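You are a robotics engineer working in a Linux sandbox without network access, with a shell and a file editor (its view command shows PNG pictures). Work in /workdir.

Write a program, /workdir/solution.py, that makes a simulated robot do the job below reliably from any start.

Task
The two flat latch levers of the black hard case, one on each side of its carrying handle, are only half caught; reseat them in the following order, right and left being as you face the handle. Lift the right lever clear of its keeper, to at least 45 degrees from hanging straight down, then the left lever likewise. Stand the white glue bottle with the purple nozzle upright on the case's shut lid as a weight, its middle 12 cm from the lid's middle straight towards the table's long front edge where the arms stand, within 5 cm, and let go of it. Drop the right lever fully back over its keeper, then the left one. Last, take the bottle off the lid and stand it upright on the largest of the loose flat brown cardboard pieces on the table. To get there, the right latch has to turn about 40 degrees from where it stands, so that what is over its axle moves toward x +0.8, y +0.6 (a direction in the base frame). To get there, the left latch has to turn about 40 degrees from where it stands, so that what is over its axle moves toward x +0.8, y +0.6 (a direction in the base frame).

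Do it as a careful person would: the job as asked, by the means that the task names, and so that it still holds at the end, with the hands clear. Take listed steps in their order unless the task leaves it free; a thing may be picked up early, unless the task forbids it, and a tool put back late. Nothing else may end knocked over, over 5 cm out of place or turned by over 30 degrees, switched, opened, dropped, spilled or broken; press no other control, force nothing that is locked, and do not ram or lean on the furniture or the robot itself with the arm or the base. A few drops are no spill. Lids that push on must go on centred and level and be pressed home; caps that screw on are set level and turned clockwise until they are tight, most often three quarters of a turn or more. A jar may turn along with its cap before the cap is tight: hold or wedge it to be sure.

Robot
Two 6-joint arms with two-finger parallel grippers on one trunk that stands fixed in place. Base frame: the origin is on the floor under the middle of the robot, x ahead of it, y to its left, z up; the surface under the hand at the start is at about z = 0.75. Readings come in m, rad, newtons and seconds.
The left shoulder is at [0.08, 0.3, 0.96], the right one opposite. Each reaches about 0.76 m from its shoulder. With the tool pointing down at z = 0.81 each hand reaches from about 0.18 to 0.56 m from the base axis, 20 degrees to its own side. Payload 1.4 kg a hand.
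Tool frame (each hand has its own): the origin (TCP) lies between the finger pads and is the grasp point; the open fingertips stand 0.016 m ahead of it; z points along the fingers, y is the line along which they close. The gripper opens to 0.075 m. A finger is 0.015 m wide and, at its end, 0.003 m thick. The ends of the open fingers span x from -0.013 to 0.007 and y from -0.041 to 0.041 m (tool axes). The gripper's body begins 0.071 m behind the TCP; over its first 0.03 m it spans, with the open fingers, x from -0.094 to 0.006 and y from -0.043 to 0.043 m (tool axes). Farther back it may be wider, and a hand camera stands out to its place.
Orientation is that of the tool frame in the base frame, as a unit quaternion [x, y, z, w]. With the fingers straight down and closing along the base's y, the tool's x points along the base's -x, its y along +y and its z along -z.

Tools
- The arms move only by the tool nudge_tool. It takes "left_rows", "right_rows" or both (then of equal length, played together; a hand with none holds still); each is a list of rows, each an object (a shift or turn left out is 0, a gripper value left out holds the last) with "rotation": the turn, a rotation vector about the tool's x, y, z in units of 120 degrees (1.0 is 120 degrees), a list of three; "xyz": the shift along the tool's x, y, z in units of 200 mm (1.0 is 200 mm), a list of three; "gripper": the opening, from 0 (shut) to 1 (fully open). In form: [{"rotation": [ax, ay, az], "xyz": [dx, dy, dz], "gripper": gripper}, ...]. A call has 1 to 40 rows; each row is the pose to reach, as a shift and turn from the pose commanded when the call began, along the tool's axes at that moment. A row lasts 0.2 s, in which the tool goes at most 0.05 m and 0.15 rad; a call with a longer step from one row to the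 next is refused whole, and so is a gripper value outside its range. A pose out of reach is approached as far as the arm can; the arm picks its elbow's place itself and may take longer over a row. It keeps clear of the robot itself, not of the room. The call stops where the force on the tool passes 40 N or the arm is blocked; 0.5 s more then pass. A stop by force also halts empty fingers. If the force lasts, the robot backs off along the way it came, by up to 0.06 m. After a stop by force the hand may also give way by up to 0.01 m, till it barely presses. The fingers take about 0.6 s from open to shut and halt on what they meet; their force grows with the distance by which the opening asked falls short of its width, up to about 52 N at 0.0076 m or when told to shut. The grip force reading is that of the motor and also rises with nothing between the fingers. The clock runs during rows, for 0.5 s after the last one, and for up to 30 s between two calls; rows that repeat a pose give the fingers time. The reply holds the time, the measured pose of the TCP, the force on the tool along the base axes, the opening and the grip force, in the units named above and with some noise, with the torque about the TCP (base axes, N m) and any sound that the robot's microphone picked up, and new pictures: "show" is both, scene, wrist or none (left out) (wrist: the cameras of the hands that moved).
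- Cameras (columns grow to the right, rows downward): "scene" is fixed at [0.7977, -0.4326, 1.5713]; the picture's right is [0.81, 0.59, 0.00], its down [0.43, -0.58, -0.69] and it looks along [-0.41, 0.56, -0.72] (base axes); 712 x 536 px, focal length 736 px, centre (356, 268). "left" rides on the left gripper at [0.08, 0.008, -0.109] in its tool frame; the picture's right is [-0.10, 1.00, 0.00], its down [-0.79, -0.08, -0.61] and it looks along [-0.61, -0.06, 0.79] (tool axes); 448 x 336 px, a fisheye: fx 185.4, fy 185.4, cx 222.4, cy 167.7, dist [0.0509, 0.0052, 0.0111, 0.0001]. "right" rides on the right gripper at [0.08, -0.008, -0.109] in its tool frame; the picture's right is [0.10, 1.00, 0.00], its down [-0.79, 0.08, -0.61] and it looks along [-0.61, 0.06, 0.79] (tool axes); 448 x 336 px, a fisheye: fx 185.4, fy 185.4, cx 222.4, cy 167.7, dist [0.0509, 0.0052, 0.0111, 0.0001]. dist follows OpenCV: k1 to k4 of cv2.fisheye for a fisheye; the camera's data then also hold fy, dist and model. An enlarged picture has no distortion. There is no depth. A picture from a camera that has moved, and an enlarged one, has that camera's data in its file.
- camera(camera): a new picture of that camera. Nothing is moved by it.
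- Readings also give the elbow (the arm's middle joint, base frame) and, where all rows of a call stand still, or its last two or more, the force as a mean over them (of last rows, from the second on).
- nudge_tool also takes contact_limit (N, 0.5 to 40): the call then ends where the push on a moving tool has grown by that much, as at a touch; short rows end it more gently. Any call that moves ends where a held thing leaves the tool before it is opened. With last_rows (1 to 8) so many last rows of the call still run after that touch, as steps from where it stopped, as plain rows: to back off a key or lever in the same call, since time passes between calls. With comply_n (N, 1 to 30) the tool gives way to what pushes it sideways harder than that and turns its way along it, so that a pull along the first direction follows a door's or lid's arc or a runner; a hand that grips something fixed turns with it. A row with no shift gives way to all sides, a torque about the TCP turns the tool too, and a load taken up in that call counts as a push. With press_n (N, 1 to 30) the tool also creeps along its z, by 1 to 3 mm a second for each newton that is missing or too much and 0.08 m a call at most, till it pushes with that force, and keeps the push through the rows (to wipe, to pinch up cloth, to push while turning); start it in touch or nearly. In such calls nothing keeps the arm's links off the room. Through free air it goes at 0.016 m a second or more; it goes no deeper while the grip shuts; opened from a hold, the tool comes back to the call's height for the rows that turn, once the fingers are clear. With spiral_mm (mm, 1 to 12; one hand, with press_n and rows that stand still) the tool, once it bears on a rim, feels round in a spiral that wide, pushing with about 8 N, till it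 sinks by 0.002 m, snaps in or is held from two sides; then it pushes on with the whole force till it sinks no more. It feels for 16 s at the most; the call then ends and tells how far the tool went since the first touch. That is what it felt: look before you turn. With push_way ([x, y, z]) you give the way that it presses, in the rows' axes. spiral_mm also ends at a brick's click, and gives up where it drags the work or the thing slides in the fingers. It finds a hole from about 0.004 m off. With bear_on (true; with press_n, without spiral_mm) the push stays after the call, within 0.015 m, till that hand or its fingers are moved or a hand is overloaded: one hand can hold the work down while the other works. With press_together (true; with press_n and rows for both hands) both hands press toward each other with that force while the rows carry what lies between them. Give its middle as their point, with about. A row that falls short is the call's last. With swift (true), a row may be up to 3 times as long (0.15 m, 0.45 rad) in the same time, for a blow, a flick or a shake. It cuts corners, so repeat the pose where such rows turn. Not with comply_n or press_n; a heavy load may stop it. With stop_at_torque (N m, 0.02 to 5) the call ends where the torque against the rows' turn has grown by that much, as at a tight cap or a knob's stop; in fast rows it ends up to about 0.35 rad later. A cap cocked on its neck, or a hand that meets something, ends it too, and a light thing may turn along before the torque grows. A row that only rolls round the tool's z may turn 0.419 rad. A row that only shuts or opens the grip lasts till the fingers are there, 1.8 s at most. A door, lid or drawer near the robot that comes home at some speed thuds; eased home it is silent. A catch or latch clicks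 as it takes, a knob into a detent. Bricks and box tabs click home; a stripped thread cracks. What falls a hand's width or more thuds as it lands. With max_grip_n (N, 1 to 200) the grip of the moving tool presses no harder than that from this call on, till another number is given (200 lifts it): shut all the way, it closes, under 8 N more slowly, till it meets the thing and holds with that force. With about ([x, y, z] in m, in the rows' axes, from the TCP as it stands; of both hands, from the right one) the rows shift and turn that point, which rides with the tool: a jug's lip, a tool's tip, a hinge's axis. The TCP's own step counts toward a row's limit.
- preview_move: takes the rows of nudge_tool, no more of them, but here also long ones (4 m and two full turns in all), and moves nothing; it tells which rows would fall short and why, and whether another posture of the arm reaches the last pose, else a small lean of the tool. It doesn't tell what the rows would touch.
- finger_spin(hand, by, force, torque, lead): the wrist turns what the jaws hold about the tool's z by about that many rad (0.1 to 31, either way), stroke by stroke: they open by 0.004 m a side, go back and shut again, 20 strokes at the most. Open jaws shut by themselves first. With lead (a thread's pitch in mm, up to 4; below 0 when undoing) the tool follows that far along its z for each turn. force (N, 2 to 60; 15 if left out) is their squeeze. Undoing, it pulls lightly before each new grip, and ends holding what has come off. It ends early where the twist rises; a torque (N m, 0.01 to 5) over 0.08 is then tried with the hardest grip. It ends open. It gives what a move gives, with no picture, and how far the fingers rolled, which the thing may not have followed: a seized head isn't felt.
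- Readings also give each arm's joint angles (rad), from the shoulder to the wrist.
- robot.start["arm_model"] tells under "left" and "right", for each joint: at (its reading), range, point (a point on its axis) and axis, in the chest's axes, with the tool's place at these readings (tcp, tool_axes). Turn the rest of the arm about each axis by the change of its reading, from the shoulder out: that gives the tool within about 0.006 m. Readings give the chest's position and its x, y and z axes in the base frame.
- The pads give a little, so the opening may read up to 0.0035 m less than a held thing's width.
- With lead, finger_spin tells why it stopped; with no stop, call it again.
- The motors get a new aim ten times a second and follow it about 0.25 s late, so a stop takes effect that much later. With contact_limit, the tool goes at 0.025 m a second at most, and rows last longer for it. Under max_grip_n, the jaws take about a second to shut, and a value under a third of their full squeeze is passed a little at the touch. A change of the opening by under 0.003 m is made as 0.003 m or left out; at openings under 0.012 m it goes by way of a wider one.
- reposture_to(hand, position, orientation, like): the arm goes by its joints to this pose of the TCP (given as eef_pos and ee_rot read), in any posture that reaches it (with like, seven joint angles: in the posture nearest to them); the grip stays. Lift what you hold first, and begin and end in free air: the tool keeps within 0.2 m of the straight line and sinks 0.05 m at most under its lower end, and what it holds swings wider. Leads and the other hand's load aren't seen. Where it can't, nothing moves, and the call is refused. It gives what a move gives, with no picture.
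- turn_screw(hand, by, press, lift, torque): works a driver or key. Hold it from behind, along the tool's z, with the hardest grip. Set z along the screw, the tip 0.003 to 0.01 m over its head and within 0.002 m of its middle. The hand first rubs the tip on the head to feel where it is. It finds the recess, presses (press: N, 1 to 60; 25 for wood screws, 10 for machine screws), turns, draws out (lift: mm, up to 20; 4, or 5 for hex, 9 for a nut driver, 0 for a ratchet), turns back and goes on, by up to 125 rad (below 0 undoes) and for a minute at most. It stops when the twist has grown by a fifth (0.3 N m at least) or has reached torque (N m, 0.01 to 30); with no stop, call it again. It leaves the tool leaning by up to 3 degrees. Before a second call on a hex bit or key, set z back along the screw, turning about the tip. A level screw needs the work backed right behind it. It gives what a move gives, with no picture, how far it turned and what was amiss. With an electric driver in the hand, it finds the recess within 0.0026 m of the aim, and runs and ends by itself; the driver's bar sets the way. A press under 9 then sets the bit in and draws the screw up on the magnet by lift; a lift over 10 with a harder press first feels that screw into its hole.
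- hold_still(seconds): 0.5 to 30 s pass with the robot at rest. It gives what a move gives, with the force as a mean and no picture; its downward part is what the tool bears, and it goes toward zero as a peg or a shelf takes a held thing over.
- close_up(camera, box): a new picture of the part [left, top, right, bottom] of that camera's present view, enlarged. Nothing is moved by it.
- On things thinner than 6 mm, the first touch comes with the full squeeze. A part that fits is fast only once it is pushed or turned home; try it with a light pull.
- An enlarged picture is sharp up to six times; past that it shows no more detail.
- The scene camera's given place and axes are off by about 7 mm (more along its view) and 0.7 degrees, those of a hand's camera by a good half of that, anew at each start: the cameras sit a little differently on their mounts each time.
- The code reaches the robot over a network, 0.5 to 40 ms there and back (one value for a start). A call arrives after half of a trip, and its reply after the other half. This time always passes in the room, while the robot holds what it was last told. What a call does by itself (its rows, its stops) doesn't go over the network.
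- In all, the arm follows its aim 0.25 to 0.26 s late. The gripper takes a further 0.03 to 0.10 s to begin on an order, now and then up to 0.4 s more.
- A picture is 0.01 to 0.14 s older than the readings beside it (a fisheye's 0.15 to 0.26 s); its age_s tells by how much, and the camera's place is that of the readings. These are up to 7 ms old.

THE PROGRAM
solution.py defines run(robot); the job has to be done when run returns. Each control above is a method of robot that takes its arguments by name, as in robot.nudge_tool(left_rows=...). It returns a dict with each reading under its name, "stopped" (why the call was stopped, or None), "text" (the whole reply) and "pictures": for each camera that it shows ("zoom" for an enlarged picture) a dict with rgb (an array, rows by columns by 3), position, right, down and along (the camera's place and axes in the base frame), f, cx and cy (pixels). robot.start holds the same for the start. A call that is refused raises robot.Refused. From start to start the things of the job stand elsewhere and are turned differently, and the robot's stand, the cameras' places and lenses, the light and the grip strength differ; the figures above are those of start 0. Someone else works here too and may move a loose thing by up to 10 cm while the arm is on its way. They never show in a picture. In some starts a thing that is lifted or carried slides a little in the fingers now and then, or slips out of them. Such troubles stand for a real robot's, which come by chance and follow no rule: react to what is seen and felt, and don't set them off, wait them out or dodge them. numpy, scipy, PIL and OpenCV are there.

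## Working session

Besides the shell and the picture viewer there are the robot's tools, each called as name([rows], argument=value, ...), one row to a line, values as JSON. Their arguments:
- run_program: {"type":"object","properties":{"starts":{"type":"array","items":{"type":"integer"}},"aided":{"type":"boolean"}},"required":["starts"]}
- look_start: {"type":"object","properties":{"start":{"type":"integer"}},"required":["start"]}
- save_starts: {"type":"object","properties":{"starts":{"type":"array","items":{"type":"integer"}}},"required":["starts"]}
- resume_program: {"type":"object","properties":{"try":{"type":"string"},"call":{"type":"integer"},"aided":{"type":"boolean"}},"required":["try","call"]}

Start 0 reads:
time: 0.0
left_eef_pos: [0.3977, 0.3028, 0.8849]
left_ee_rot: [0.0, 1.0, 0.003, 0.002]
left_ft_force: [-1.1, -0.5, 0.1]
left_ft_torque: [-0.01, -0.02, -0.02]
left_width: 0.075
left_gripper_force: 0.1
left_joint angles: [-0.005, 0.466, 0.0, 1.627, 1.044, 1.576, -0.003]
left_elbow: [0.1988, 0.301, 1.1958]
right_eef_pos: [0.3965, -0.3028, 0.884]
right_ee_rot: [-0.001, 1.0, -0.003, -0.001]
right_ft_force: [-0.6, -0.3, 0.3]
right_ft_torque: [-0.03, 0.01, -0.01]
right_width: 0.075
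right_gripper_force: 0.1
right_joint angles: [-0.003, 0.468, 0.0, 1.63, 1.045, 1.576, -0.007]
right_elbow: [0.1988, -0.3011, 1.1961]
chest position: [0.0, 0.0001, 0.9599]
chest axes: [[1.0, 0.0, 0.0], [0.0, 1.0, 0.0], [0.0, 0.0, 1.0]]
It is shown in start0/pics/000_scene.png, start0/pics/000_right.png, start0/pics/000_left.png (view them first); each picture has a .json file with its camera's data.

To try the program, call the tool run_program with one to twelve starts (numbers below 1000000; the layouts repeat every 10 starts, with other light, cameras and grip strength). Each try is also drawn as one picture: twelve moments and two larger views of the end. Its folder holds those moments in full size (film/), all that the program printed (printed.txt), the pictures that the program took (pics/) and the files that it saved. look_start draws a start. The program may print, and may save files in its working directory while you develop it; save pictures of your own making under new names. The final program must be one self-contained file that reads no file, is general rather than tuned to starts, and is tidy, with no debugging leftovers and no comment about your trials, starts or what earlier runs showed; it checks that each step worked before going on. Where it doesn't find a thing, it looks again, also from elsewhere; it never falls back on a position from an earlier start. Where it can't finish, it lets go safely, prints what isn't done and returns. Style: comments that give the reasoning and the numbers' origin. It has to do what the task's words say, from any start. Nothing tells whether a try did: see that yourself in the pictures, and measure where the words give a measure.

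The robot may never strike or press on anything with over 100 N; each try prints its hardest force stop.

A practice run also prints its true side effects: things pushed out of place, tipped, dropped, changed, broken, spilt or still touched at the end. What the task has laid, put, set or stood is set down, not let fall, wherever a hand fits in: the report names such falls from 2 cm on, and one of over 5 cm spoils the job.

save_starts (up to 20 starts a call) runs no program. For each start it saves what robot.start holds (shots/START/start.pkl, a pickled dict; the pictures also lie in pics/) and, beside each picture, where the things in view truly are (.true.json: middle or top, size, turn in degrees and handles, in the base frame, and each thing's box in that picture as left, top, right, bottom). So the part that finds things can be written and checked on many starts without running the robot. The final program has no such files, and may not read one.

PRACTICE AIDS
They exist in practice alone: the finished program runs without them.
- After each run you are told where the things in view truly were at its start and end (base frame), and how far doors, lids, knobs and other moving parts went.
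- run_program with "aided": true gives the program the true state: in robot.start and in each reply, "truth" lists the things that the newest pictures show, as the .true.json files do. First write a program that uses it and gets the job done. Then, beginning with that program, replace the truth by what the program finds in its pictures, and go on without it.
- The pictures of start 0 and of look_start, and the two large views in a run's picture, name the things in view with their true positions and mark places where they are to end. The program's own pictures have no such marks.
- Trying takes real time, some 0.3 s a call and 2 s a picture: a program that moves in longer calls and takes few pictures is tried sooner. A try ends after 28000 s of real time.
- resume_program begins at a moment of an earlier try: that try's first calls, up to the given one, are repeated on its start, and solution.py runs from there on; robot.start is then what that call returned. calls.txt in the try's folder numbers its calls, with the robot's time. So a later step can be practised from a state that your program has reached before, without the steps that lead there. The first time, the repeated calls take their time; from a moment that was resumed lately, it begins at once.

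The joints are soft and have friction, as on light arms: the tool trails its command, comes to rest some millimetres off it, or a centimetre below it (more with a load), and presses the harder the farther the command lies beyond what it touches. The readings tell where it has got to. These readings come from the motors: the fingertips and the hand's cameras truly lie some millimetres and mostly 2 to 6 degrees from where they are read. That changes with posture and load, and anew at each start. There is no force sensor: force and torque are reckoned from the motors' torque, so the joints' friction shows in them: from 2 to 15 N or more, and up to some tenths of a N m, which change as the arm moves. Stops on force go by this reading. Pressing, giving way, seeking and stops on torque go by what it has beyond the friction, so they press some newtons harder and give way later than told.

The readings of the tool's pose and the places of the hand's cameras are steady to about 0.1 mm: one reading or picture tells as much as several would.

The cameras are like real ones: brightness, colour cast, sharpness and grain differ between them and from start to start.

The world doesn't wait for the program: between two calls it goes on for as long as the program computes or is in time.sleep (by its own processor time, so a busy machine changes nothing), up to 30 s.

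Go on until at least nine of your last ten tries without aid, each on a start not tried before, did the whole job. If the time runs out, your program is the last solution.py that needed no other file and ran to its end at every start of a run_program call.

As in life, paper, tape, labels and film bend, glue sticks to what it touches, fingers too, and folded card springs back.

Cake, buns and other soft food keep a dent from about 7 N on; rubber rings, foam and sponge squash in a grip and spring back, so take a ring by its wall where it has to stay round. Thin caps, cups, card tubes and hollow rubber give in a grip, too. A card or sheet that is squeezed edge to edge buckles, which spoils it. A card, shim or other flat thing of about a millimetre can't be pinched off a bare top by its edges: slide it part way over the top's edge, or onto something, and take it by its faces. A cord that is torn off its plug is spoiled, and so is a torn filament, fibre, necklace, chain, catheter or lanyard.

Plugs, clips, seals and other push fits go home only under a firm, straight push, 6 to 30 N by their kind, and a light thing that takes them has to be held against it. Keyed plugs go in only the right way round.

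```bash
cd /workdir; ls -laR . | head -50; cat start0/pics/*.json; nproc; free -g; python3 -c "import cv2, numpy, scipy; print(cv2.__version__, numpy.__version__, scipy.__version__)"
```

```text
.:
total 16
drwxr-xr-x  4 agent agent 4096 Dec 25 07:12 .
drwxr-xr-x 22 root  root  4096 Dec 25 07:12 ..
drwxr-xr-x  2 agent agent 4096 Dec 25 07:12 pics
drwxr-xr-x  3 agent agent 4096 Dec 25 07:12 start0

./pics:
total 8
drwxr-xr-x 2 agent agent 4096 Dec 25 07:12 .
drwxr-xr-x 4 agent agent 4096 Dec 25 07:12 ..

./start0:
total 12
drwxr-xr-x 3 agent agent 4096 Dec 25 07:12 .
drwxr-xr-x 4 agent agent 4096 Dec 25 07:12 ..
drwxr-xr-x 2 agent agent 4096 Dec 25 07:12 pics

./start0/pics:
total 1056
drwxr-xr-x 2 agent agent   4096 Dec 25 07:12 .
drwxr-xr-x 3 agent agent   4096 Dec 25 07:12 ..
-rw-r--r-- 1 agent agent    274 Jan  1  1970 000_left.json
-rw-r--r-- 1 agent agent 247976 Jan  1  1970 000_left.png
-rw-r--r-- 1 agent agent    273 Jan  1  1970 000_right.json
-rw-r--r-- 1 agent agent 234547 Jan  1  1970 000_right.png
-rw-r--r-- 1 agent agent    197 Jan  1  1970 000_scene.json
-rw-r--r-- 1 agent agent 570096 Jan  1  1970 000_scene.png
{"position": [0.3175, 0.3102, 0.9944], "right": [0.0958, 0.9954, 0.0055], "down": [0.7849, -0.0789, 0.6144], "along": [0.6121, -0.0547, -0.7889], "f": 185.4, "cx": 222.4, "cy": 167.7, "fy": 185.4, "dist": [0.0509, 0.0052, 0.0111, 0.0001], "model": "fisheye", "age_s": 0.211}{"position": [0.3161, -0.3087, 0.9931], "right": [-0.1005, 0.9949, -0.0051], "down": [0.7881, 0.0828, 0.61], "along": [0.6073, 0.0574, -0.7924], "f": 185.4, "cx": 222.4, "cy": 167.7, "fy": 185.4, "dist": [0.0509, 0.0052, 0.0111, 0.0001], "model": "fisheye", "age_s": 0.189}{"position": [0.7977, -0.4326, 1.5713], "right": [0.808, 0.5892, 0.0], "down": [0.4262, -0.5845, -0.6905], "along":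 [-0.4068, 0.5579, -0.7234], "f": 736.3, "cx": 356.0, "cy": 268.0, "age_s": 0.039}2
               total        used        free      shared  buff/cache   available
Mem:               3           0           3           0           0           3
Swap:              0           0           0
4.12.0 2.3.5 1.16.1
```

View /workdir/start0/pics/000_scene.png

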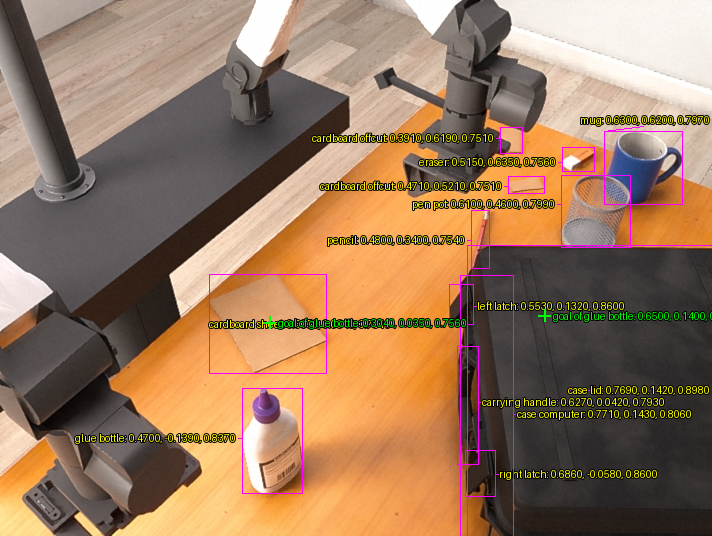

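View /workdir/start0/pics/000_right.png

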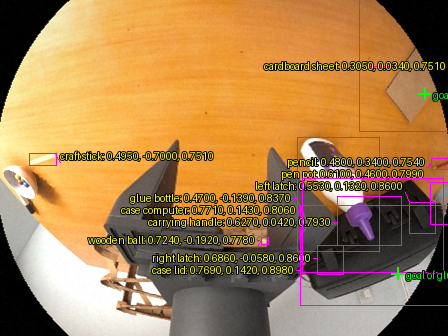

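View /workdir/start0/pics/000_left.png

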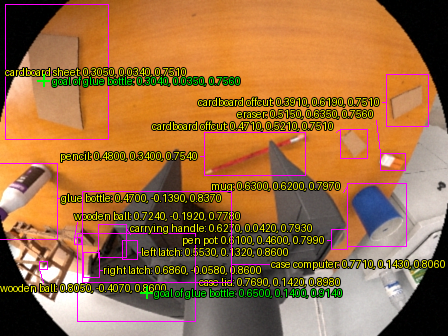

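save_starts(starts=[0,1,2,3,4,5,6,7,8,9,10,11,12,13,14,15,16,17,18,19])

```text
shots/0: start.pkl, pics/000_scene.true.json, pics/000_right.true.json, pics/000_left.true.json
shots/1: start.pkl, pics/000_scene.true.json, pics/000_right.true.json, pics/000_left.true.json
shots/2: start.pkl, pics/000_scene.true.json, pics/000_right.true.json, pics/000_left.true.json
shots/3: start.pkl, pics/000_scene.true.json, pics/000_right.true.json, pics/000_left.true.json
shots/4: start.pkl, pics/000_scene.true.json, pics/000_right.true.json, pics/000_left.true.json
shots/5: start.pkl, pics/000_scene.true.json, pics/000_right.true.json, pics/000_left.true.json
shots/6: start.pkl, pics/000_scene.true.json, pics/000_right.true.json, pics/000_left.true.json
shots/7: start.pkl, pics/000_scene.true.json, pics/000_right.true.json, pics/000_left.true.json
shots/8: start.pkl, pics/000_scene.true.json, pics/000_right.true.json, pics/000_left.true.json
shots/9: start.pkl, pics/000_scene.true.json, pics/000_right.true.json, pics/000_left.true.json
shots/10: start.pkl, pics/000_scene.true.json, pics/000_right.true.json, pics/000_left.true.json
shots/11: start.pkl, pics/000_scene.true.json, pics/000_right.true.json, pics/000_left.true.json
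shots/12: start.pkl, pics/000_scene.true.json, pics/000_right.true.json, pics/000_left.true.json
shots/13: start.pkl, pics/000_scene.true.json, pics/000_right.true.json, pics/000_left.true.json
shots/14: start.pkl, pics/000_scene.true.json, pics/000_right.true.json, pics/000_left.true.json
shots/15: start.pkl, pics/000_scene.true.json, pics/000_right.true.json, pics/000_left.true.json
shots/16: start.pkl, pics/000_scene.true.json, pics/000_right.true.json, pics/000_left.true.json
shots/17: start.pkl, pics/000_scene.true.json, pics/000_right.true.json, pics/000_left.true.json
shots/18: start.pkl, pics/000_scene.true.json, pics/000_right.true.json, pics/000_left.true.json
shots/19: start.pkl, pics/000_scene.true.json, pics/000_right.true.json, pics/000_left.true.json
```

```bash
cd /workdir; ls shots/0 shots/0/pics; cat shots/0/pics/000_scene.true.json; echo; python3 -c "
import pickle
s=pickle.load(open('shots/0/start.pkl','rb'))
for k,v in s.items():
    if k=='pictures':
        for c,p in v.items():
            print(c,{a:(b if a!='rgb' else b.shape) for a,b in p.items()})
    else: print(k,repr(v))
"
```

```text
shots/0:
pics
start.pkl

shots/0/pics:
000_left.json
000_left.png
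000_left.true.json
000_right.json
000_right.png
000_right.true.json
000_scene.json
000_scene.png
000_scene.true.json
{"time_s": 0.0, "things": [{"name": "right latch", "centre": [0.686, -0.058, 0.86], "handles": [[0.68, -0.063, 0.843]], "moves": "turns", "axis": [-0.57, 0.82, 0.0], "pivot": [0.695, -0.052, 0.88], "now": 19.6, "shut_open": [0.0, 70.0], "box": [465, 450, 495, 496]}, {"name": "left latch", "centre": [0.553, 0.132, 0.86], "handles": [[0.547, 0.128, 0.843]], "moves": "turns", "axis": [-0.57, 0.82, 0.0], "pivot": [0.562, 0.139, 0.88], "now": 19.6, "shut_open": [0.0, 70.0], "box": [449, 284, 473, 324]}, {"name": "glue bottle", "centre": [0.47, -0.139, 0.837], "size": [0.066, 0.042, 0.175], "yaw": -101.0, "tilt": 0, "foot_top_z": [0.75, 0.925], "box": [242, 388, 302, 493]}, {"name": "case lid", "centre": [0.769, 0.142, 0.898], "handles": [[0.632, 0.046, 0.864]], "moves": "turns", "axis": [-0.57, 0.82, 0.0], "pivot": [0.917, 0.245, 0.859], "now": 0.4, "shut_open": [0.0, 112.0], "box": [467, 245, 712, 536]}, {"name": "cardboard sheet", "centre": [0.305, 0.034, 0.751], "size": [0.153, 0.111, 0.003], "yaw": 157.0, "tilt": 0, "foot_top_z": [0.75, 0.753], "box": [209, 274, 326, 373]}, {"name": "pencil", "centre": [0.48, 0.34, 0.754], "size": [0.172, 0.008, 0.008], "yaw": -70.0, "tilt": 0, "foot_top_z": [0.75, 0.758], "box": [471, 210, 489, 268]}, {"name": "cardboard offcut", "centre": [0.471, 0.521, 0.751], "size": [0.057, 0.03, 0.003], "yaw": -130.0, "tilt": 0, "foot_top_z": [0.75, 0.753], "box": [508, 176, 544, 193]}, {"name": "pen pot", "centre": [0.61, 0.46, 0.799], "size": [0.08, 0.08, 0.098], "yaw": -90.0, "tilt": 0, "foot_top_z": [0.75, 0.848], "box": [561, 175, 630, 247]}, {"name": "cardboard offcut", "centre": [0.391, 0.619, 0.751], "size": [0.074, 0.041, 0.003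], "yaw": -65.0, "tilt": 0, "foot_top_z": [0.75, 0.753], "box": [500, 127, 522, 153]}, {"name": "carrying handle", "centre": [0.627, 0.042, 0.793], "handles": [[0.627, 0.042, 0.774]], "moves": "turns", "axis": [-0.57, 0.82, 0.0], "pivot": [0.627, 0.042, 0.826], "now": 0.0, "shut_open": [0.0, 90.0], "box": [457, 346, 478, 464]}, {"name": "wooden ball", "centre": [0.724, -0.192, 0.778], "size": [0.019, 0.019, 0.019], "yaw": -90.0, "tilt": 61, "foot_top_z": [0.762, 0.794]}, {"name": "eraser", "centre": [0.515, 0.635, 0.756], "size": [0.062, 0.022, 0.012], "yaw": -105.0, "tilt": 0, "foot_top_z": [0.75, 0.762], "box": [562, 147, 594, 171]}, {"name": "mug", "centre": [0.63, 0.62, 0.797], "size": [0.116, 0.078, 0.095], "yaw": 40.0, "tilt": 0, "foot_top_z": [0.75, 0.845], "handles": [[0.671, 0.654, 0.805]], "box": [604, 131, 682, 204]}, {"name": "case computer", "centre": [0.771, 0.143, 0.806], "size": [0.38, 0.364, 0.113], "yaw": -55.0, "tilt": 0, "foot_top_z": [0.75, 0.863], "box": [460, 275, 513, 536]}, {"name": "wooden ball", "centre": [0.805, -0.407, 0.86], "size": [0.019, 0.019, 0.019], "yaw": 89.0, "tilt": 98, "foot_top_z": [0.846, 0.874]}, {"name": "craft stick", "centre": [0.495, -0.7, 0.751], "size": [0.114, 0.01, 0.002], "yaw": -78.0, "tilt": 0, "foot_top_z": [0.75, 0.752]}]}
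stopped None
text 'time: 0.0\nleft_eef_pos: [0.3977, 0.3028, 0.8849]\nleft_ee_rot: [0.0, 1.0, 0.003, 0.002]\nleft_ft_force: [-1.1, -0.5, 0.1]\nleft_ft_torque: [-0.01, -0.02, -0.02]\nleft_width: 0.075\nleft_gripper_force: 0.1\nleft_joint angles: [-0.005, 0.466, 0.0, 1.627, 1.044, 1.576, -0.003]\nleft_elbow: [0.1988, 0.301, 1.1958]\nright_eef_pos: [0.3965, -0.3028, 0.884]\nright_ee_rot: [-0.001, 1.0, -0.003, -0.001]\nright_ft_force: [-0.6, -0.3, 0.3]\nright_ft_torque: [-0.03, 0.01, -0.01]\nright_width: 0.075\nright_gripper_force: 0.1\nright_joint angles: [-0.003, 0.468, 0.0, 1.63, 1.045, 1.576, -0.007]\nright_elbow: [0.1988, -0.3011, 1.1961]\nchest position: [0.0, 0.0001, 0.9599]\nchest axes: [[1.0, 0.0, 0.0], [0.0, 1.0, 0.0], [0.0, 0.0, 1.0]]'
time 0.0
left_eef_pos [0.3977, 0.3028, 0.8849]
left_ee_rot [0.0, 1.0, 0.003, 0.002]
left_ft_force [-1.1, -0.5, 0.1]
left_ft_torque [-0.01, -0.02, -0.02]
left_width 0.075
left_gripper_force 0.1
left_joint angles [-0.005, 0.466, 0.0, 1.627, 1.044, 1.576, -0.003]
left_elbow [0.1988, 0.301, 1.1958]
right_eef_pos [0.3965, -0.3028, 0.884]
right_ee_rot [-0.001, 1.0, -0.003, -0.001]
right_ft_force [-0.6, -0.3, 0.3]
right_ft_torque [-0.03, 0.01, -0.01]
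right_width 0.075
right_gripper_force 0.1
right_joint angles [-0.003, 0.468, 0.0, 1.63, 1.045, 1.576, -0.007]
right_elbow [0.1988, -0.3011, 1.1961]
chest position [0.0, 0.0001, 0.9599]
chest axes [[1.0, 0.0, 0.0], [0.0, 1.0, 0.0], [0.0, 0.0, 1.0]]
scene {'position': array([ 0.7977, -0.4326,  1.5713]), 'right': array([0.808 , 0.5892, 0.    ]), 'down': array([ 0.4262, -0.5845, -0.6905]), 'along': array([-0.4068,  0.5579, -0.7234]), 'f': 736.3, 'cx': 356.0, 'cy': 268.0, 'age_s': 0.039, 'rgb': (536, 712, 3)}
right {'position': array([ 0.3161, -0.3087,  0.9931]), 'right': array([-0.1005,  0.9949, -0.0051]), 'down': array([0.7881, 0.0828, 0.61  ]), 'along': array([ 0.6073,  0.0574, -0.7924]), 'f': 185.4, 'cx': 222.4, 'cy': 167.7, 'fy': 185.4, 'dist': array([0.0509, 0.0052, 0.0111, 0.0001]), 'model': 'fisheye', 'age_s': 0.189, 'rgb': (336, 448, 3)}
left {'position': array([0.3175, 0.3102, 0.9944]), 'right': array([0.0958, 0.9954, 0.0055]), 'down': array([ 0.7849, -0.0789,  0.6144]), 'along': array([ 0.6121, -0.0547, -0.7889]), 'f': 185.4, 'cx': 222.4, 'cy': 167.7, 'fy': 185.4, 'dist': array([0.0509, 0.0052, 0.0111, 0.0001]), 'model': 'fisheye', 'age_s': 0.211, 'rgb': (336, 448, 3)}
arm_model {'left': {'at': [-0.00436, 0.46635, 0.0, 1.62734, 1.04423, 1.57568, -0.00401], 'range': [[-2.58309, 3.01942], [-1.53589, 2.05949], [0.0, 0.0], [0.03491, 3.05433], [-1.53589, 1.53589], [0.03491, 3.10669], [-2.05949, 2.05949]], 'point': [[0.06, 0.3, -0.0409], [0.08, 0.3001, 0.0], [0.08, 0.3001, 0.0], [0.1987, 0.3006, 0.2358], [0.4409, 0.3017, 0.1654], [0.4807, 0.3019, 0.0915], [0.4413, 0.3019, 0.0561]], 'axis': [[0.0, 0.0, -1.0], [-0.0044, 1.0, 0.0], [0.0, 0.0, 0.0], [-0.0044, 1.0, 0.0], [-0.0044, 1.0, 0.0], [1.0, 0.0044, 0.0036], [-0.0036, -0.0049, 1.0]], 'slides': [False, False, False, False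, False, False, False], 'tcp': [0.3978, 0.3025, -0.075], 'tool_axes': [[-1.0, -0.0004, -0.0036], [-0.0004, 1.0, 0.0049], [0.0036, 0.0049, -1.0]]}, 'right': {'at': [-0.00419, 0.46722, 0.0, 1.63031, 1.04598, 1.57673, -0.00646], 'range': [[-2.58309, 3.01942], [-1.53589, 2.05949], [0.0, 0.0], [0.03491, 3.05433], [-1.53589, 1.53589], [0.03491, 3.10669], [-2.05949, 2.05949]], 'point': [[0.06, -0.3, -0.0409], [0.08, -0.3001, 0.0], [0.08, -0.3001, 0.0], [0.1989, -0.3006, 0.2357], [0.4409, -0.3016, 0.1644], [0.4802, -0.3018, 0.0903], [0.4406, -0.3018, 0.0551]], 'axis': [[0.0, 0.0, 1.0], [0.0042, 1.0, 0.0], [0.0, 0.0, 0.0], [0.0042, 1.0, 0.0], [0.0042, 1.0, 0.0], [-1.0, 0.0042, 0.0021], [-0.0021, -0.0059, -1.0]], 'slides': [False, False, False, False, False, False, False], 'tcp': [0.3964, -0.3027, -0.0758], 'tool_axes': [[-1.0, -0.0024, 0.0021], [-0.0024, 1.0, -0.0059], [-0.0021, -0.0059, -1.0]]}}
```

```bash
cd /workdir; mkdir -p view; python3 -c "
import pickle,numpy as np
from PIL import Image
for name,rng in (('a',range(0,6)),('b',range(6,12))):
    ims=[pickle.load(open(f'shots/{i}/start.pkl','rb'))['pictures']['scene']['rgb'] for i in rng]
    Image.fromarray(np.vstack([np.hstack(ims[0:2]),np.hstack(ims[2:4]),np.hstack(ims[4:6])])).save(f'view/scenes_{name}.png')
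"
```

```text
(no output)
```

View /workdir/view/scenes_a.png

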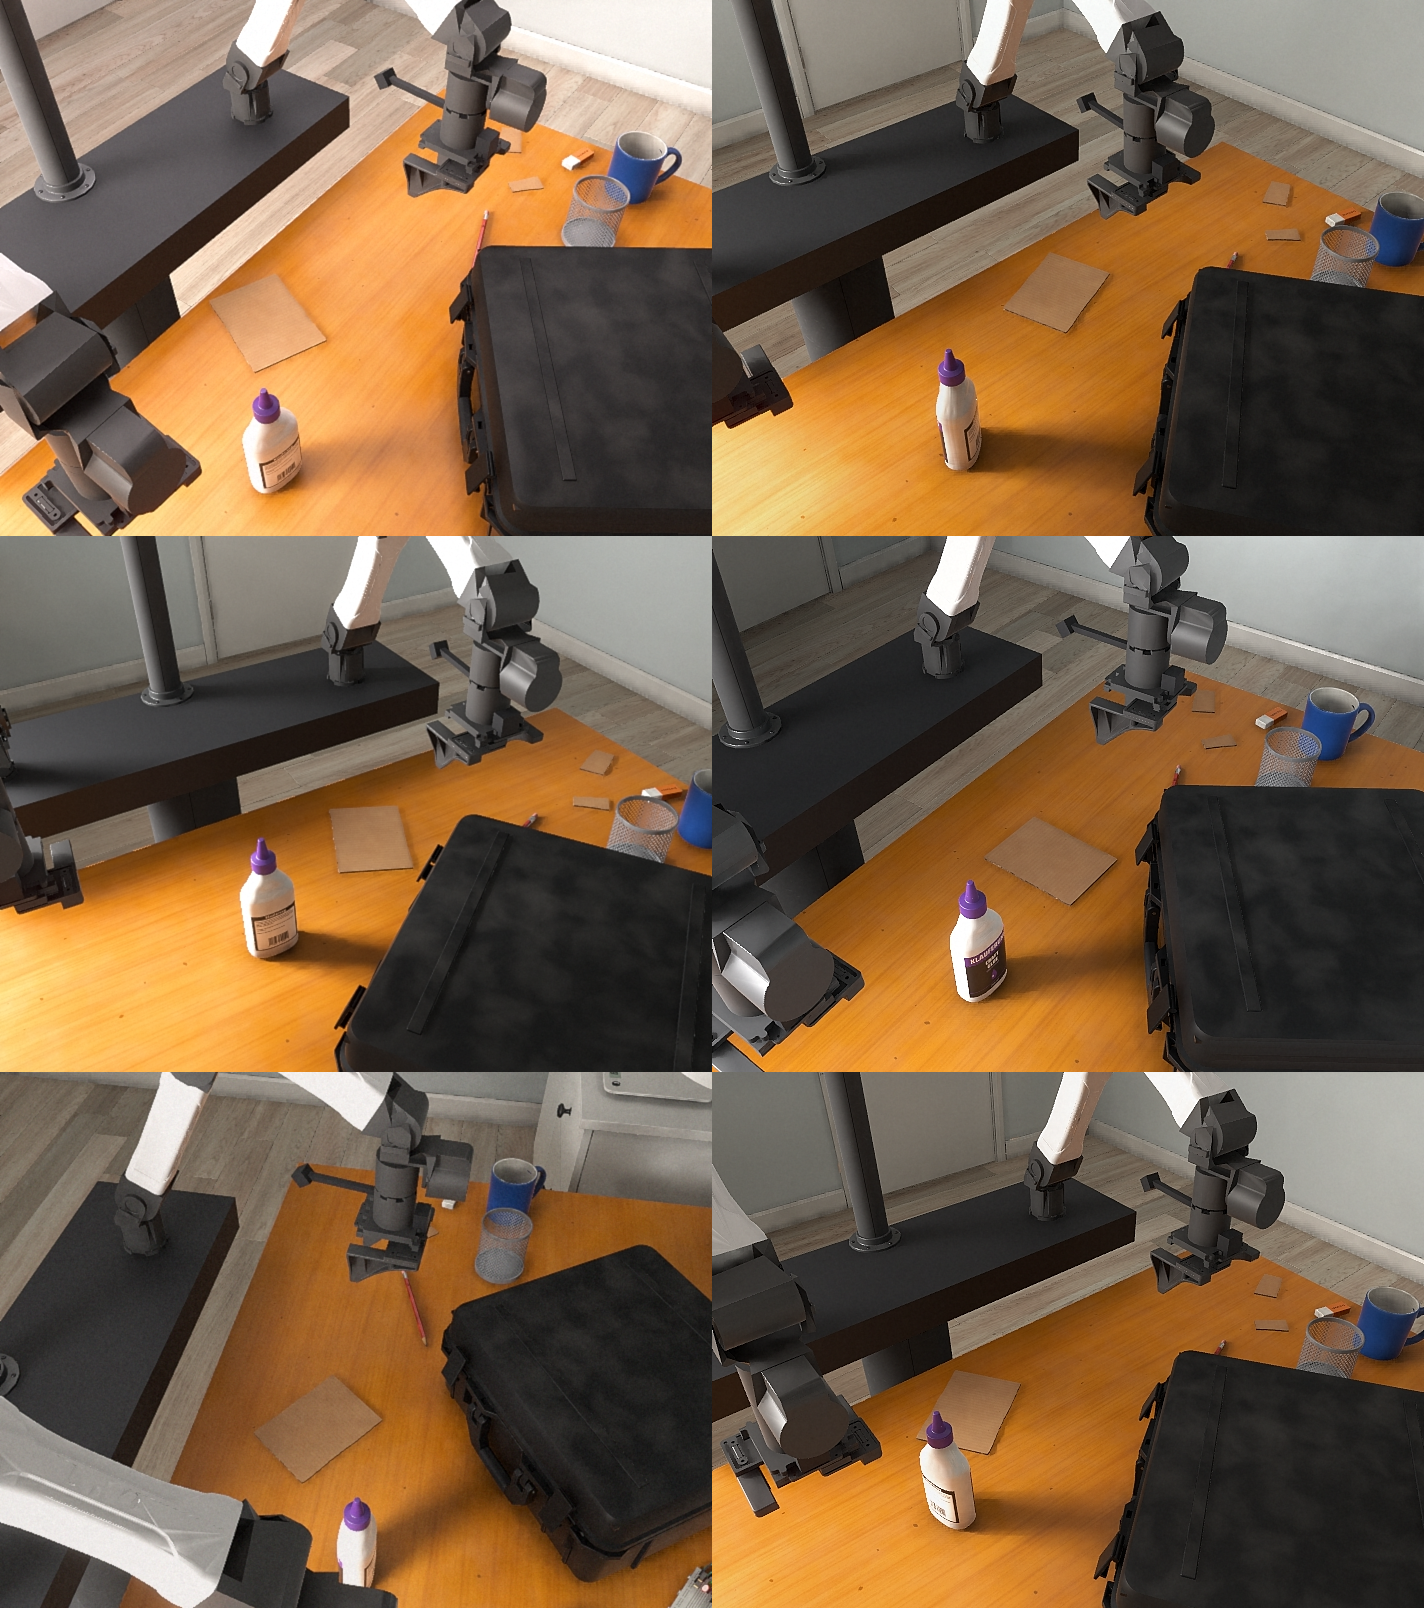

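View /workdir/view/scenes_b.png

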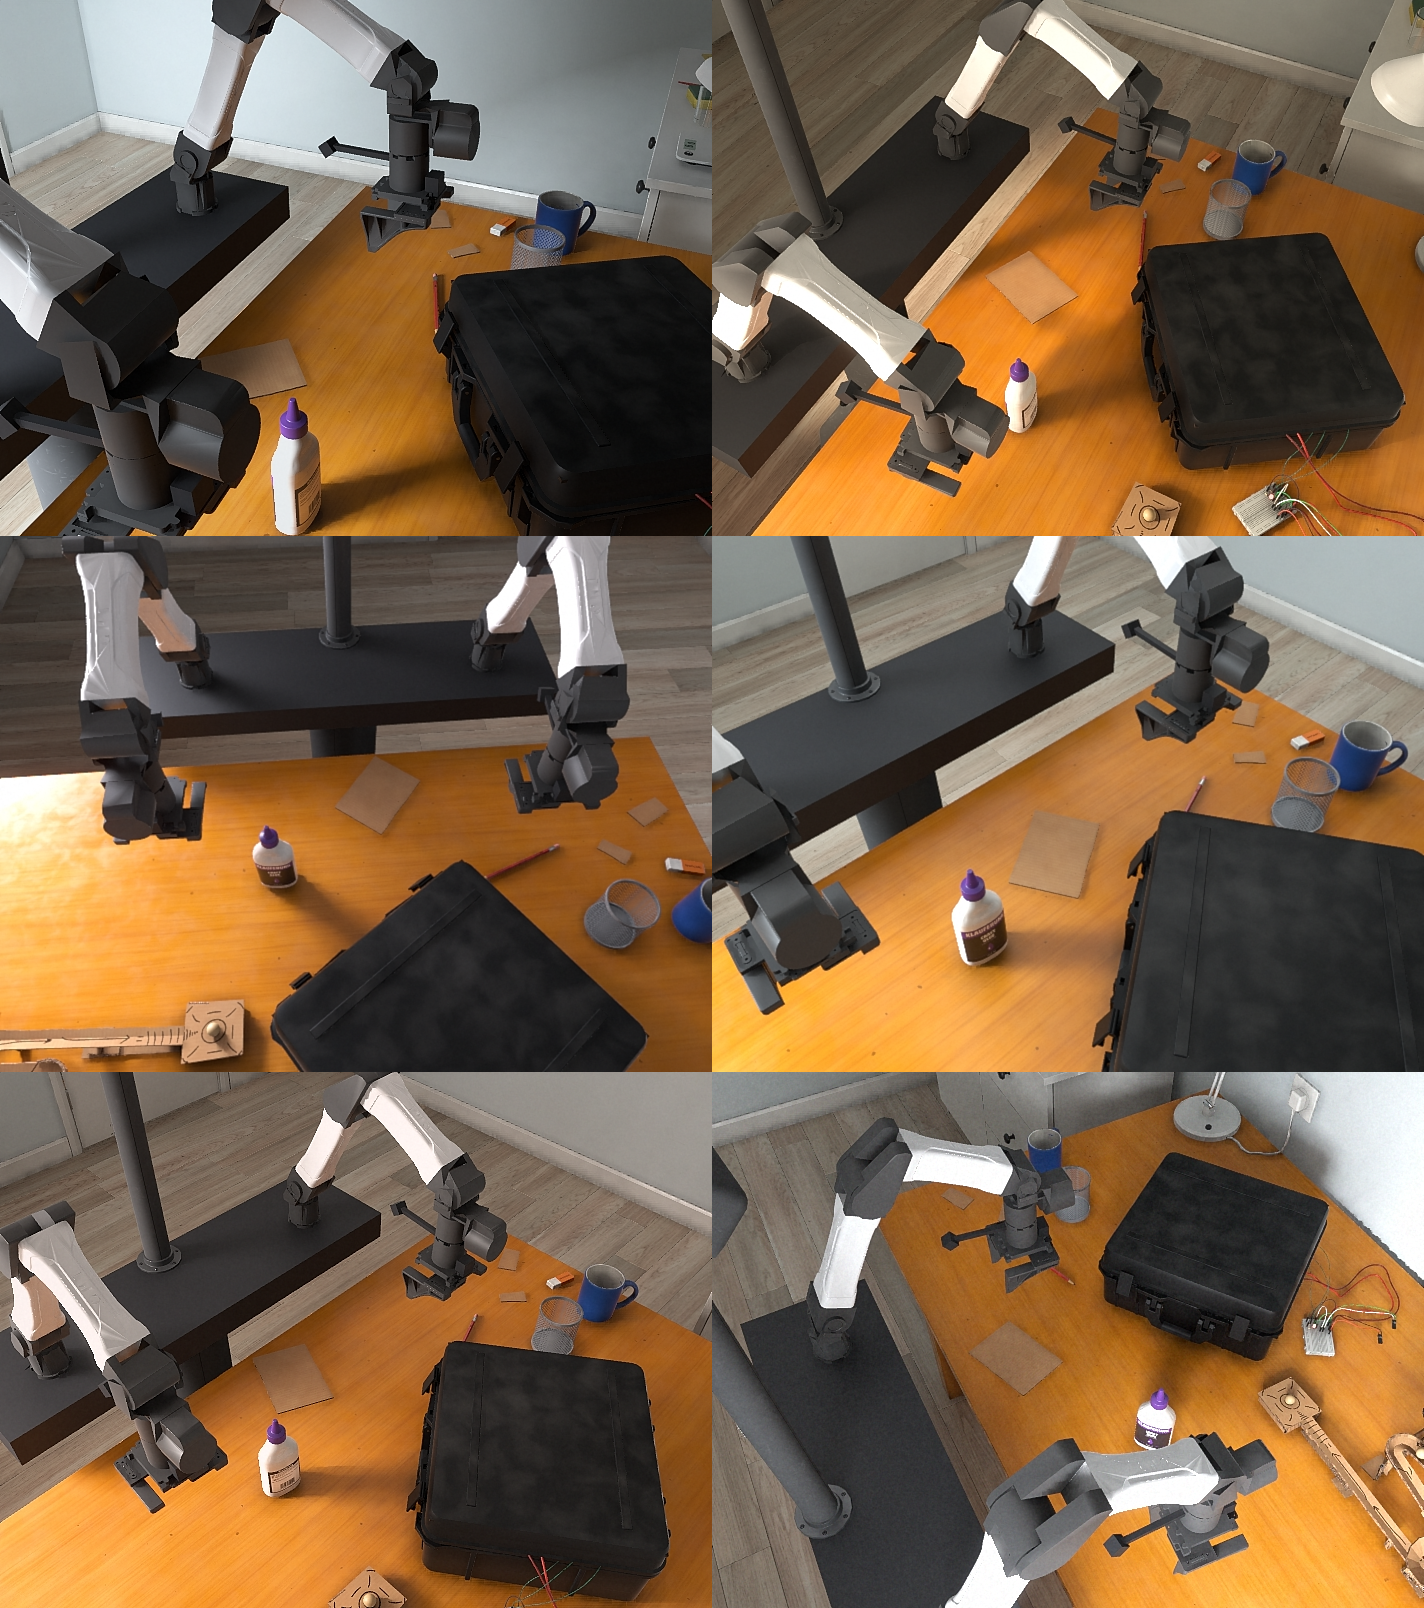

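```bash
cd /workdir; python3 -c "
import json,pickle
for i in range(20):
    T={}
    for c in ('scene','left','right'):
        for t in json.load(open(f'shots/{i}/pics/000_{c}.true.json'))['things']:
            T[(t['name'],tuple(t['centre']))]=t
    s=pickle.load(open(f'shots/{i}/start.pkl','rb'))
    print('---',i,s['pictures']['scene']['position'],s['pictures']['scene']['along'],s['pictures']['scene']['f'],s['chest position'],s['left_eef_pos'],s['right_eef_pos'])
    for k,t in T.items():
        if i<10:
            if any(w in k[0] for w in ('latch','glue','case','cardboard')):
                print('  ',k[0],t['centre'],t.get('size',''),t.get('yaw',''),t.get('pivot',''),t.get('axis',''),t.get('now',''))
        elif any(w in k[0] for w in ('glue','computer','sheet')):
                print('  ',k[0],t['centre'],t.get('size',''),t.get('yaw',''),t.get('pivot',''),t.get('axis',''),t.get('now',''))
"
```

```text
--- 0 [ 0.7977 -0.4326  1.5713] [-0.4068  0.5579 -0.7234] 736.3 [0.0, 0.0001, 0.9599] [0.3977, 0.3028, 0.8849] [0.3965, -0.3028, 0.884]
   right latch [0.686, -0.058, 0.86]   [0.695, -0.052, 0.88] [-0.57, 0.82, 0.0] 19.6
   left latch [0.553, 0.132, 0.86]   [0.562, 0.139, 0.88] [-0.57, 0.82, 0.0] 19.6
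   glue bottle [0.47, -0.139, 0.837] [0.066, 0.042, 0.175] -101.0   
   case lid [0.769, 0.142, 0.898]   [0.917, 0.245, 0.859] [-0.57, 0.82, 0.0] 0.4
   cardboard sheet [0.305, 0.034, 0.751] [0.153, 0.111, 0.003] 157.0   
   cardboard offcut [0.471, 0.521, 0.751] [0.057, 0.03, 0.003] -130.0   
   cardboard offcut [0.391, 0.619, 0.751] [0.074, 0.041, 0.003] -65.0   
   case computer [0.771, 0.143, 0.806] [0.38, 0.364, 0.113] -55.0   
--- 1 [ 1.009  -0.3665  1.51  ] [-0.5722  0.5134 -0.6395] 736.3 [-0.0001, 0.0001, 0.96] [0.3975, 0.3035, 0.8854] [0.3938, -0.3004, 0.8842]
   right latch [0.736, -0.008, 0.86]   [0.745, -0.002, 0.88] [-0.57, 0.82, 0.0] 19.6
   left latch [0.603, 0.182, 0.86]   [0.612, 0.189, 0.88] [-0.57, 0.82, 0.0] 19.6
   glue bottle [0.513, -0.086, 0.837] [0.066, 0.042, 0.175] -48.0   
   case lid [0.819, 0.192, 0.898]   [0.967, 0.295, 0.859] [-0.57, 0.82, 0.0] 0.4
   cardboard sheet [0.37, 0.197, 0.751] [0.153, 0.111, 0.003] -70.0   
   cardboard offcut [0.521, 0.571, 0.751] [0.057, 0.03, 0.003] -130.0   
   cardboard offcut [0.441, 0.669, 0.751] [0.074, 0.041, 0.003] -65.0   
   case computer [0.821, 0.193, 0.806] [0.38, 0.364, 0.113] -55.0   
--- 2 [ 1.0571 -0.2616  1.4415] [-0.69    0.4082 -0.5977] 697.8 [0.0001, -0.0001, 0.9599] [0.399, 0.2994, 0.8853] [0.397, -0.3026, 0.8841]
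   right latch [0.686, -0.058, 0.86]   [0.695, -0.052, 0.88] [-0.57, 0.82, 0.0] 19.6
   left latch [0.553, 0.132, 0.86]   [0.562, 0.139, 0.88] [-0.57, 0.82, 0.0] 19.6
   glue bottle [0.478, -0.051, 0.837] [0.066, 0.042, 0.175] -91.0   
   case lid [0.769, 0.142, 0.898]   [0.917, 0.245, 0.859] [-0.57, 0.82, 0.0] 0.4
   cardboard sheet [0.36, 0.166, 0.751] [0.153, 0.111, 0.003] -25.0   
   cardboard offcut [0.471, 0.521, 0.751] [0.057, 0.03, 0.003] -130.0   
   cardboard offcut [0.391, 0.619, 0.751] [0.074, 0.041, 0.003] -65.0   
   case computer [0.771, 0.143, 0.806] [0.38, 0.364, 0.113] -55.0   
--- 3 [ 0.8479 -0.4507  1.4904] [-0.4549  0.6106 -0.6483] 734.3 [-0.0002, -0.0, 0.9601] [0.3981, 0.3002, 0.8867] [0.3971, -0.3001, 0.8857]
   right latch [0.686, -0.058, 0.86]   [0.695, -0.052, 0.88] [-0.57, 0.82, 0.0] 19.6
   left latch [0.553, 0.132, 0.86]   [0.562, 0.139, 0.88] [-0.57, 0.82, 0.0] 19.6
   glue bottle [0.466, -0.081, 0.837] [0.066, 0.042, 0.175] 88.0   
   case lid [0.769, 0.142, 0.898]   [0.917, 0.245, 0.859] [-0.57, 0.82, 0.0] 0.4
   cardboard sheet [0.407, 0.131, 0.751] [0.153, 0.111, 0.003] -1.0   
   cardboard offcut [0.471, 0.521, 0.751] [0.057, 0.03, 0.003] -130.0   
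   cardboard offcut [0.391, 0.619, 0.751] [0.074, 0.041, 0.003] -65.0   
   case computer [0.771, 0.143, 0.806] [0.38, 0.364, 0.113] -55.0   
--- 4 [ 0.5393 -0.4899  1.603 ] [-0.1149  0.6486 -0.7524] 736.3 [-0.0002, -0.0, 0.9599] [0.3983, 0.2989, 0.8848] [0.3969, -0.303, 0.8845]
   right latch [0.686, -0.058, 0.86]   [0.695, -0.052, 0.88] [-0.57, 0.82, 0.0] 19.6
   left latch [0.553, 0.132, 0.86]   [0.562, 0.139, 0.88] [-0.57, 0.82, 0.0] 19.6
   glue bottle [0.47, -0.12, 0.837] [0.066, 0.042, 0.175] -90.0   
   case lid [0.769, 0.142, 0.898]   [0.917, 0.245, 0.859] [-0.57, 0.82, 0.0] 0.4
   cardboard sheet [0.377, 0.081, 0.751] [0.153, 0.111, 0.003] -127.0   
   cardboard offcut [0.471, 0.521, 0.751] [0.057, 0.03, 0.003] -130.0   
   cardboard offcut [0.391, 0.619, 0.751] [0.074, 0.041, 0.003] -65.0   
   case computer [0.771, 0.143, 0.806] [0.38, 0.364, 0.113] -55.0   
--- 5 [ 0.9591 -0.3842  1.4417] [-0.6072  0.4978 -0.6193] 661.2 [-0.0001, 0.0001, 0.96] [0.3974, 0.2993, 0.8853] [0.398, -0.301, 0.8843]
   right latch [0.686, -0.108, 0.86]   [0.695, -0.102, 0.88] [-0.57, 0.82, 0.0] 19.6
   left latch [0.553, 0.082, 0.86]   [0.562, 0.089, 0.88] [-0.57, 0.82, 0.0] 19.6
   glue bottle [0.463, -0.164, 0.837] [0.066, 0.042, 0.175] -168.0   
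   case lid [0.769, 0.092, 0.898]   [0.917, 0.195, 0.859] [-0.57, 0.82, 0.0] 0.4
   cardboard sheet [0.321, -0.047, 0.751] [0.153, 0.111, 0.003] -54.0   
   cardboard offcut [0.471, 0.471, 0.751] [0.057, 0.03, 0.003] -130.0   
   cardboard offcut [0.391, 0.569, 0.751] [0.074, 0.041, 0.003] -65.0   
   case computer [0.771, 0.093, 0.806] [0.38, 0.364, 0.113] -55.0   
--- 6 [ 0.7494 -0.6098  1.4332] [-0.3499  0.7677 -0.5368] 736.3 [-0.0, -0.0001, 0.96] [0.3959, 0.303, 0.8874] [0.3972, -0.299, 0.8844]
   right latch [0.686, -0.058, 0.86]   [0.695, -0.052, 0.88] [-0.57, 0.82, 0.0] 19.6
   left latch [0.553, 0.132, 0.86]   [0.562, 0.139, 0.88] [-0.57, 0.82, 0.0] 19.6
   glue bottle [0.47, -0.12, 0.837] [0.066, 0.042, 0.175] -90.0   
   case lid [0.769, 0.142, 0.898]   [0.917, 0.245, 0.859] [-0.57, 0.82, 0.0] 0.4
   cardboard sheet [0.288, 0.067, 0.751] [0.153, 0.111, 0.003] -136.0   
   cardboard offcut [0.471, 0.521, 0.751] [0.057, 0.03, 0.003] -130.0   
   cardboard offcut [0.391, 0.619, 0.751] [0.074, 0.041, 0.003] -65.0   
   case computer [0.771, 0.143, 0.806] [0.38, 0.364, 0.113] -55.0   
--- 7 [ 0.8072 -0.6463  1.8705] [-0.2968  0.5785 -0.7598] 736.3 [-0.0001, -0.0002, 0.96] [0.3982, 0.3019, 0.8858] [0.3983, -0.3027, 0.8847]
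   right latch [0.686, -0.058, 0.86]   [0.695, -0.052, 0.88] [-0.57, 0.82, 0.0] 19.6
   left latch [0.553, 0.132, 0.86]   [0.562, 0.139, 0.88] [-0.57, 0.82, 0.0] 19.6
   glue bottle [0.463, -0.125, 0.837] [0.066, 0.042, 0.175] -83.0   
   case lid [0.769, 0.142, 0.898]   [0.917, 0.245, 0.859] [-0.57, 0.82, 0.0] 0.4
   cardboard sheet [0.336, 0.129, 0.751] [0.153, 0.111, 0.003] 157.0   
   cardboard offcut [0.471, 0.521, 0.751] [0.057, 0.03, 0.003] -130.0   
   cardboard offcut [0.391, 0.619, 0.751] [0.074, 0.041, 0.003] -65.0   
   case computer [0.771, 0.143, 0.806] [0.38, 0.364, 0.113] -55.0   
--- 8 [ 0.9106 -0.055   1.6188] [-0.5597  0.0457 -0.8274] 531.9 [-0.0001, 0.0, 0.9599] [0.3977, 0.3009, 0.8857] [0.3983, -0.301, 0.8845]
   right latch [0.686, -0.108, 0.86]   [0.695, -0.102, 0.88] [-0.57, 0.82, 0.0] 19.6
   left latch [0.553, 0.082, 0.86]   [0.562, 0.089, 0.88] [-0.57, 0.82, 0.0] 19.6
   glue bottle [0.472, -0.147, 0.837] [0.066, 0.042, 0.175] 87.0   
   case lid [0.769, 0.092, 0.898]   [0.917, 0.195, 0.859] [-0.57, 0.82, 0.0] 0.4
   cardboard sheet [0.304, 0.049, 0.751] [0.153, 0.111, 0.003] -38.0   
   cardboard offcut [0.471, 0.471, 0.751] [0.057, 0.03, 0.003] -130.0   
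   cardboard offcut [0.391, 0.569, 0.751] [0.074, 0.041, 0.003] -65.0   
   case computer [0.771, 0.093, 0.806] [0.38, 0.364, 0.113] -55.0   
--- 9 [ 0.8846 -0.3378  1.5243] [-0.5121  0.4548 -0.7286] 634.9 [-0.0001, 0.0001, 0.96] [0.3984, 0.3005, 0.8853] [0.3962, -0.301, 0.8845]
   right latch [0.686, -0.108, 0.86]   [0.695, -0.102, 0.88] [-0.57, 0.82, 0.0] 19.6
   left latch [0.553, 0.082, 0.86]   [0.562, 0.089, 0.88] [-0.57, 0.82, 0.0] 19.6
   glue bottle [0.463, -0.113, 0.837] [0.066, 0.042, 0.175] 84.0   
   case lid [0.769, 0.092, 0.898]   [0.917, 0.195, 0.859] [-0.57, 0.82, 0.0] 0.4
   cardboard sheet [0.4, 0.072, 0.751] [0.153, 0.111, 0.003] -56.0   
   cardboard offcut [0.471, 0.471, 0.751] [0.057, 0.03, 0.003] -130.0   
   cardboard offcut [0.391, 0.569, 0.751] [0.074, 0.041, 0.003] -65.0   
   case computer [0.771, 0.093, 0.806] [0.38, 0.364, 0.113] -55.0   
--- 10 [ 1.0317 -0.5599  1.8122] [-0.4831  0.503  -0.7167] 736.3 [-0.0001, -0.0, 0.9599] [0.3977, 0.2976, 0.8863] [0.3972, -0.3003, 0.8853]
   glue bottle [0.47, -0.139, 0.837] [0.066, 0.042, 0.175] -101.0   
   cardboard sheet [0.305, 0.034, 0.751] [0.153, 0.111, 0.003] 157.0   
   case computer [0.771, 0.143, 0.806] [0.38, 0.364, 0.113] -55.0   
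--- 11 [ 0.0871 -0.5819  1.9456] [ 0.2701  0.5123 -0.8152] 736.3 [0.0, -0.0001, 0.9602] [0.3976, 0.2997, 0.8852] [0.3934, -0.3014, 0.8842]
   glue bottle [0.513, -0.086, 0.837] [0.066, 0.042, 0.175] -48.0   
   cardboard sheet [0.37, 0.197, 0.751] [0.153, 0.111, 0.003] -70.0   
   case computer [0.821, 0.193, 0.806] [0.38, 0.364, 0.113] -55.0   
--- 12 [ 0.7954 -0.5414  1.4751] [-0.3722  0.7079 -0.6003] 736.3 [0.0, -0.0, 0.9599] [0.3988, 0.2973, 0.8861] [0.3971, -0.3027, 0.8844]
   glue bottle [0.478, -0.051, 0.837] [0.066, 0.042, 0.175] -91.0   
   cardboard sheet [0.36, 0.166, 0.751] [0.153, 0.111, 0.003] -25.0   
   case computer [0.771, 0.143, 0.806] [0.38, 0.364, 0.113] -55.0   
--- 13 [ 0.64   -0.5583  1.4963] [-0.2251  0.746  -0.6268] 736.3 [-0.0001, -0.0001, 0.9598] [0.3975, 0.3019, 0.8848] [0.3967, -0.3003, 0.8846]
   glue bottle [0.466, -0.081, 0.837] [0.066, 0.042, 0.175] 88.0   
   cardboard sheet [0.407, 0.131, 0.751] [0.153, 0.111, 0.003] -1.0   
   case computer [0.771, 0.143, 0.806] [0.38, 0.364, 0.113] -55.0   
--- 14 [ 1.0422 -0.1666  1.4826] [-0.7058  0.2643 -0.6573] 664.2 [-0.0, 0.0001, 0.9602] [0.3983, 0.2992, 0.8852] [0.397, -0.2984, 0.8844]
   glue bottle [0.47, -0.12, 0.837] [0.066, 0.042, 0.175] -90.0   
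   cardboard sheet [0.377, 0.081, 0.751] [0.153, 0.111, 0.003] -127.0   
   case computer [0.771, 0.143, 0.806] [0.38, 0.364, 0.113] -55.0   
--- 15 [ 0.9936 -0.1212  1.5316] [-0.6573  0.1532 -0.7379] 609.4 [0.0, 0.0001, 0.9598] [0.3971, 0.3012, 0.8865] [0.3983, -0.3002, 0.8853]
   glue bottle [0.463, -0.164, 0.837] [0.066, 0.042, 0.175] -168.0   
   cardboard sheet [0.321, -0.047, 0.751] [0.153, 0.111, 0.003] -54.0   
   case computer [0.771, 0.093, 0.806] [0.38, 0.364, 0.113] -55.0   
--- 16 [ 0.9666 -0.3719  1.4775] [-0.5933  0.5021 -0.6292] 708.9 [-0.0, 0.0, 0.9601] [0.3958, 0.2995, 0.8882] [0.3968, -0.3026, 0.8842]
   glue bottle [0.47, -0.12, 0.837] [0.066, 0.042, 0.175] -90.0   
   cardboard sheet [0.288, 0.067, 0.751] [0.153, 0.111, 0.003] -136.0   
   case computer [0.771, 0.143, 0.806] [0.38, 0.364, 0.113] -55.0   
--- 17 [ 0.9828 -0.307   1.4897] [-0.6239  0.4264 -0.6549] 682.4 [-0.0001, 0.0001, 0.9601] [0.3982, 0.3015, 0.8851] [0.3984, -0.3, 0.8844]
   glue bottle [0.463, -0.125, 0.837] [0.066, 0.042, 0.175] -83.0   
   cardboard sheet [0.336, 0.129, 0.751] [0.153, 0.111, 0.003] 157.0   
   case computer [0.771, 0.143, 0.806] [0.38, 0.364, 0.113] -55.0   
--- 18 [ 1.0532 -0.3895  1.8702] [-0.516   0.3487 -0.7824] 736.3 [-0.0, -0.0001, 0.9599] [0.3976, 0.297, 0.8858] [0.398, -0.3028, 0.8847]
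   glue bottle [0.472, -0.147, 0.837] [0.066, 0.042, 0.175] 87.0   
   cardboard sheet [0.304, 0.049, 0.751] [0.153, 0.111, 0.003] -38.0   
   case computer [0.771, 0.093, 0.806] [0.38, 0.364, 0.113] -55.0   
--- 19 [ 1.0116 -0.3345  1.4   ] [-0.7     0.4162 -0.5804] 655.8 [0.0, -0.0001, 0.9601] [0.3984, 0.3008, 0.885] [0.3962, -0.2988, 0.8841]
   glue bottle [0.463, -0.113, 0.837] [0.066, 0.042, 0.175] 84.0   
   cardboard sheet [0.4, 0.072, 0.751] [0.153, 0.111, 0.003] -56.0   
   case computer [0.771, 0.093, 0.806] [0.38, 0.364, 0.113] -55.0   
```

```bash
cd /workdir; cat > solution.py <<'EOF'
import numpy as np, pickle
def run(robot):
    out=[]
    for box in ([380,160,590,300],[390,180,470,240],[490,220,570,280],[400,290,500,390]):
        r=robot.close_up(camera="scene",box=box)
        p=r["pictures"]; print(r["text"]); print({k:{a:(b if a!='rgb' else b.shape) for a,b in v.items()} for k,v in p.items()})
        out.append(r)
    r=robot.close_up(camera="right",box=[290,170,448,300])
    p=r["pictures"]; print(r["text"]); print({k:{a:(b if a!='rgb' else b.shape) for a,b in v.items()} for k,v in p.items()})
    print(robot.start["truth"])
    print([m for m in dir(robot) if not m.startswith('_')])
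    r=robot.preview_move(right_rows=[{"xyz":[0,0,-1.0],"rotation":[0,0.3,0]}])
    print(r)
EOF
```

```text
(no output)
```

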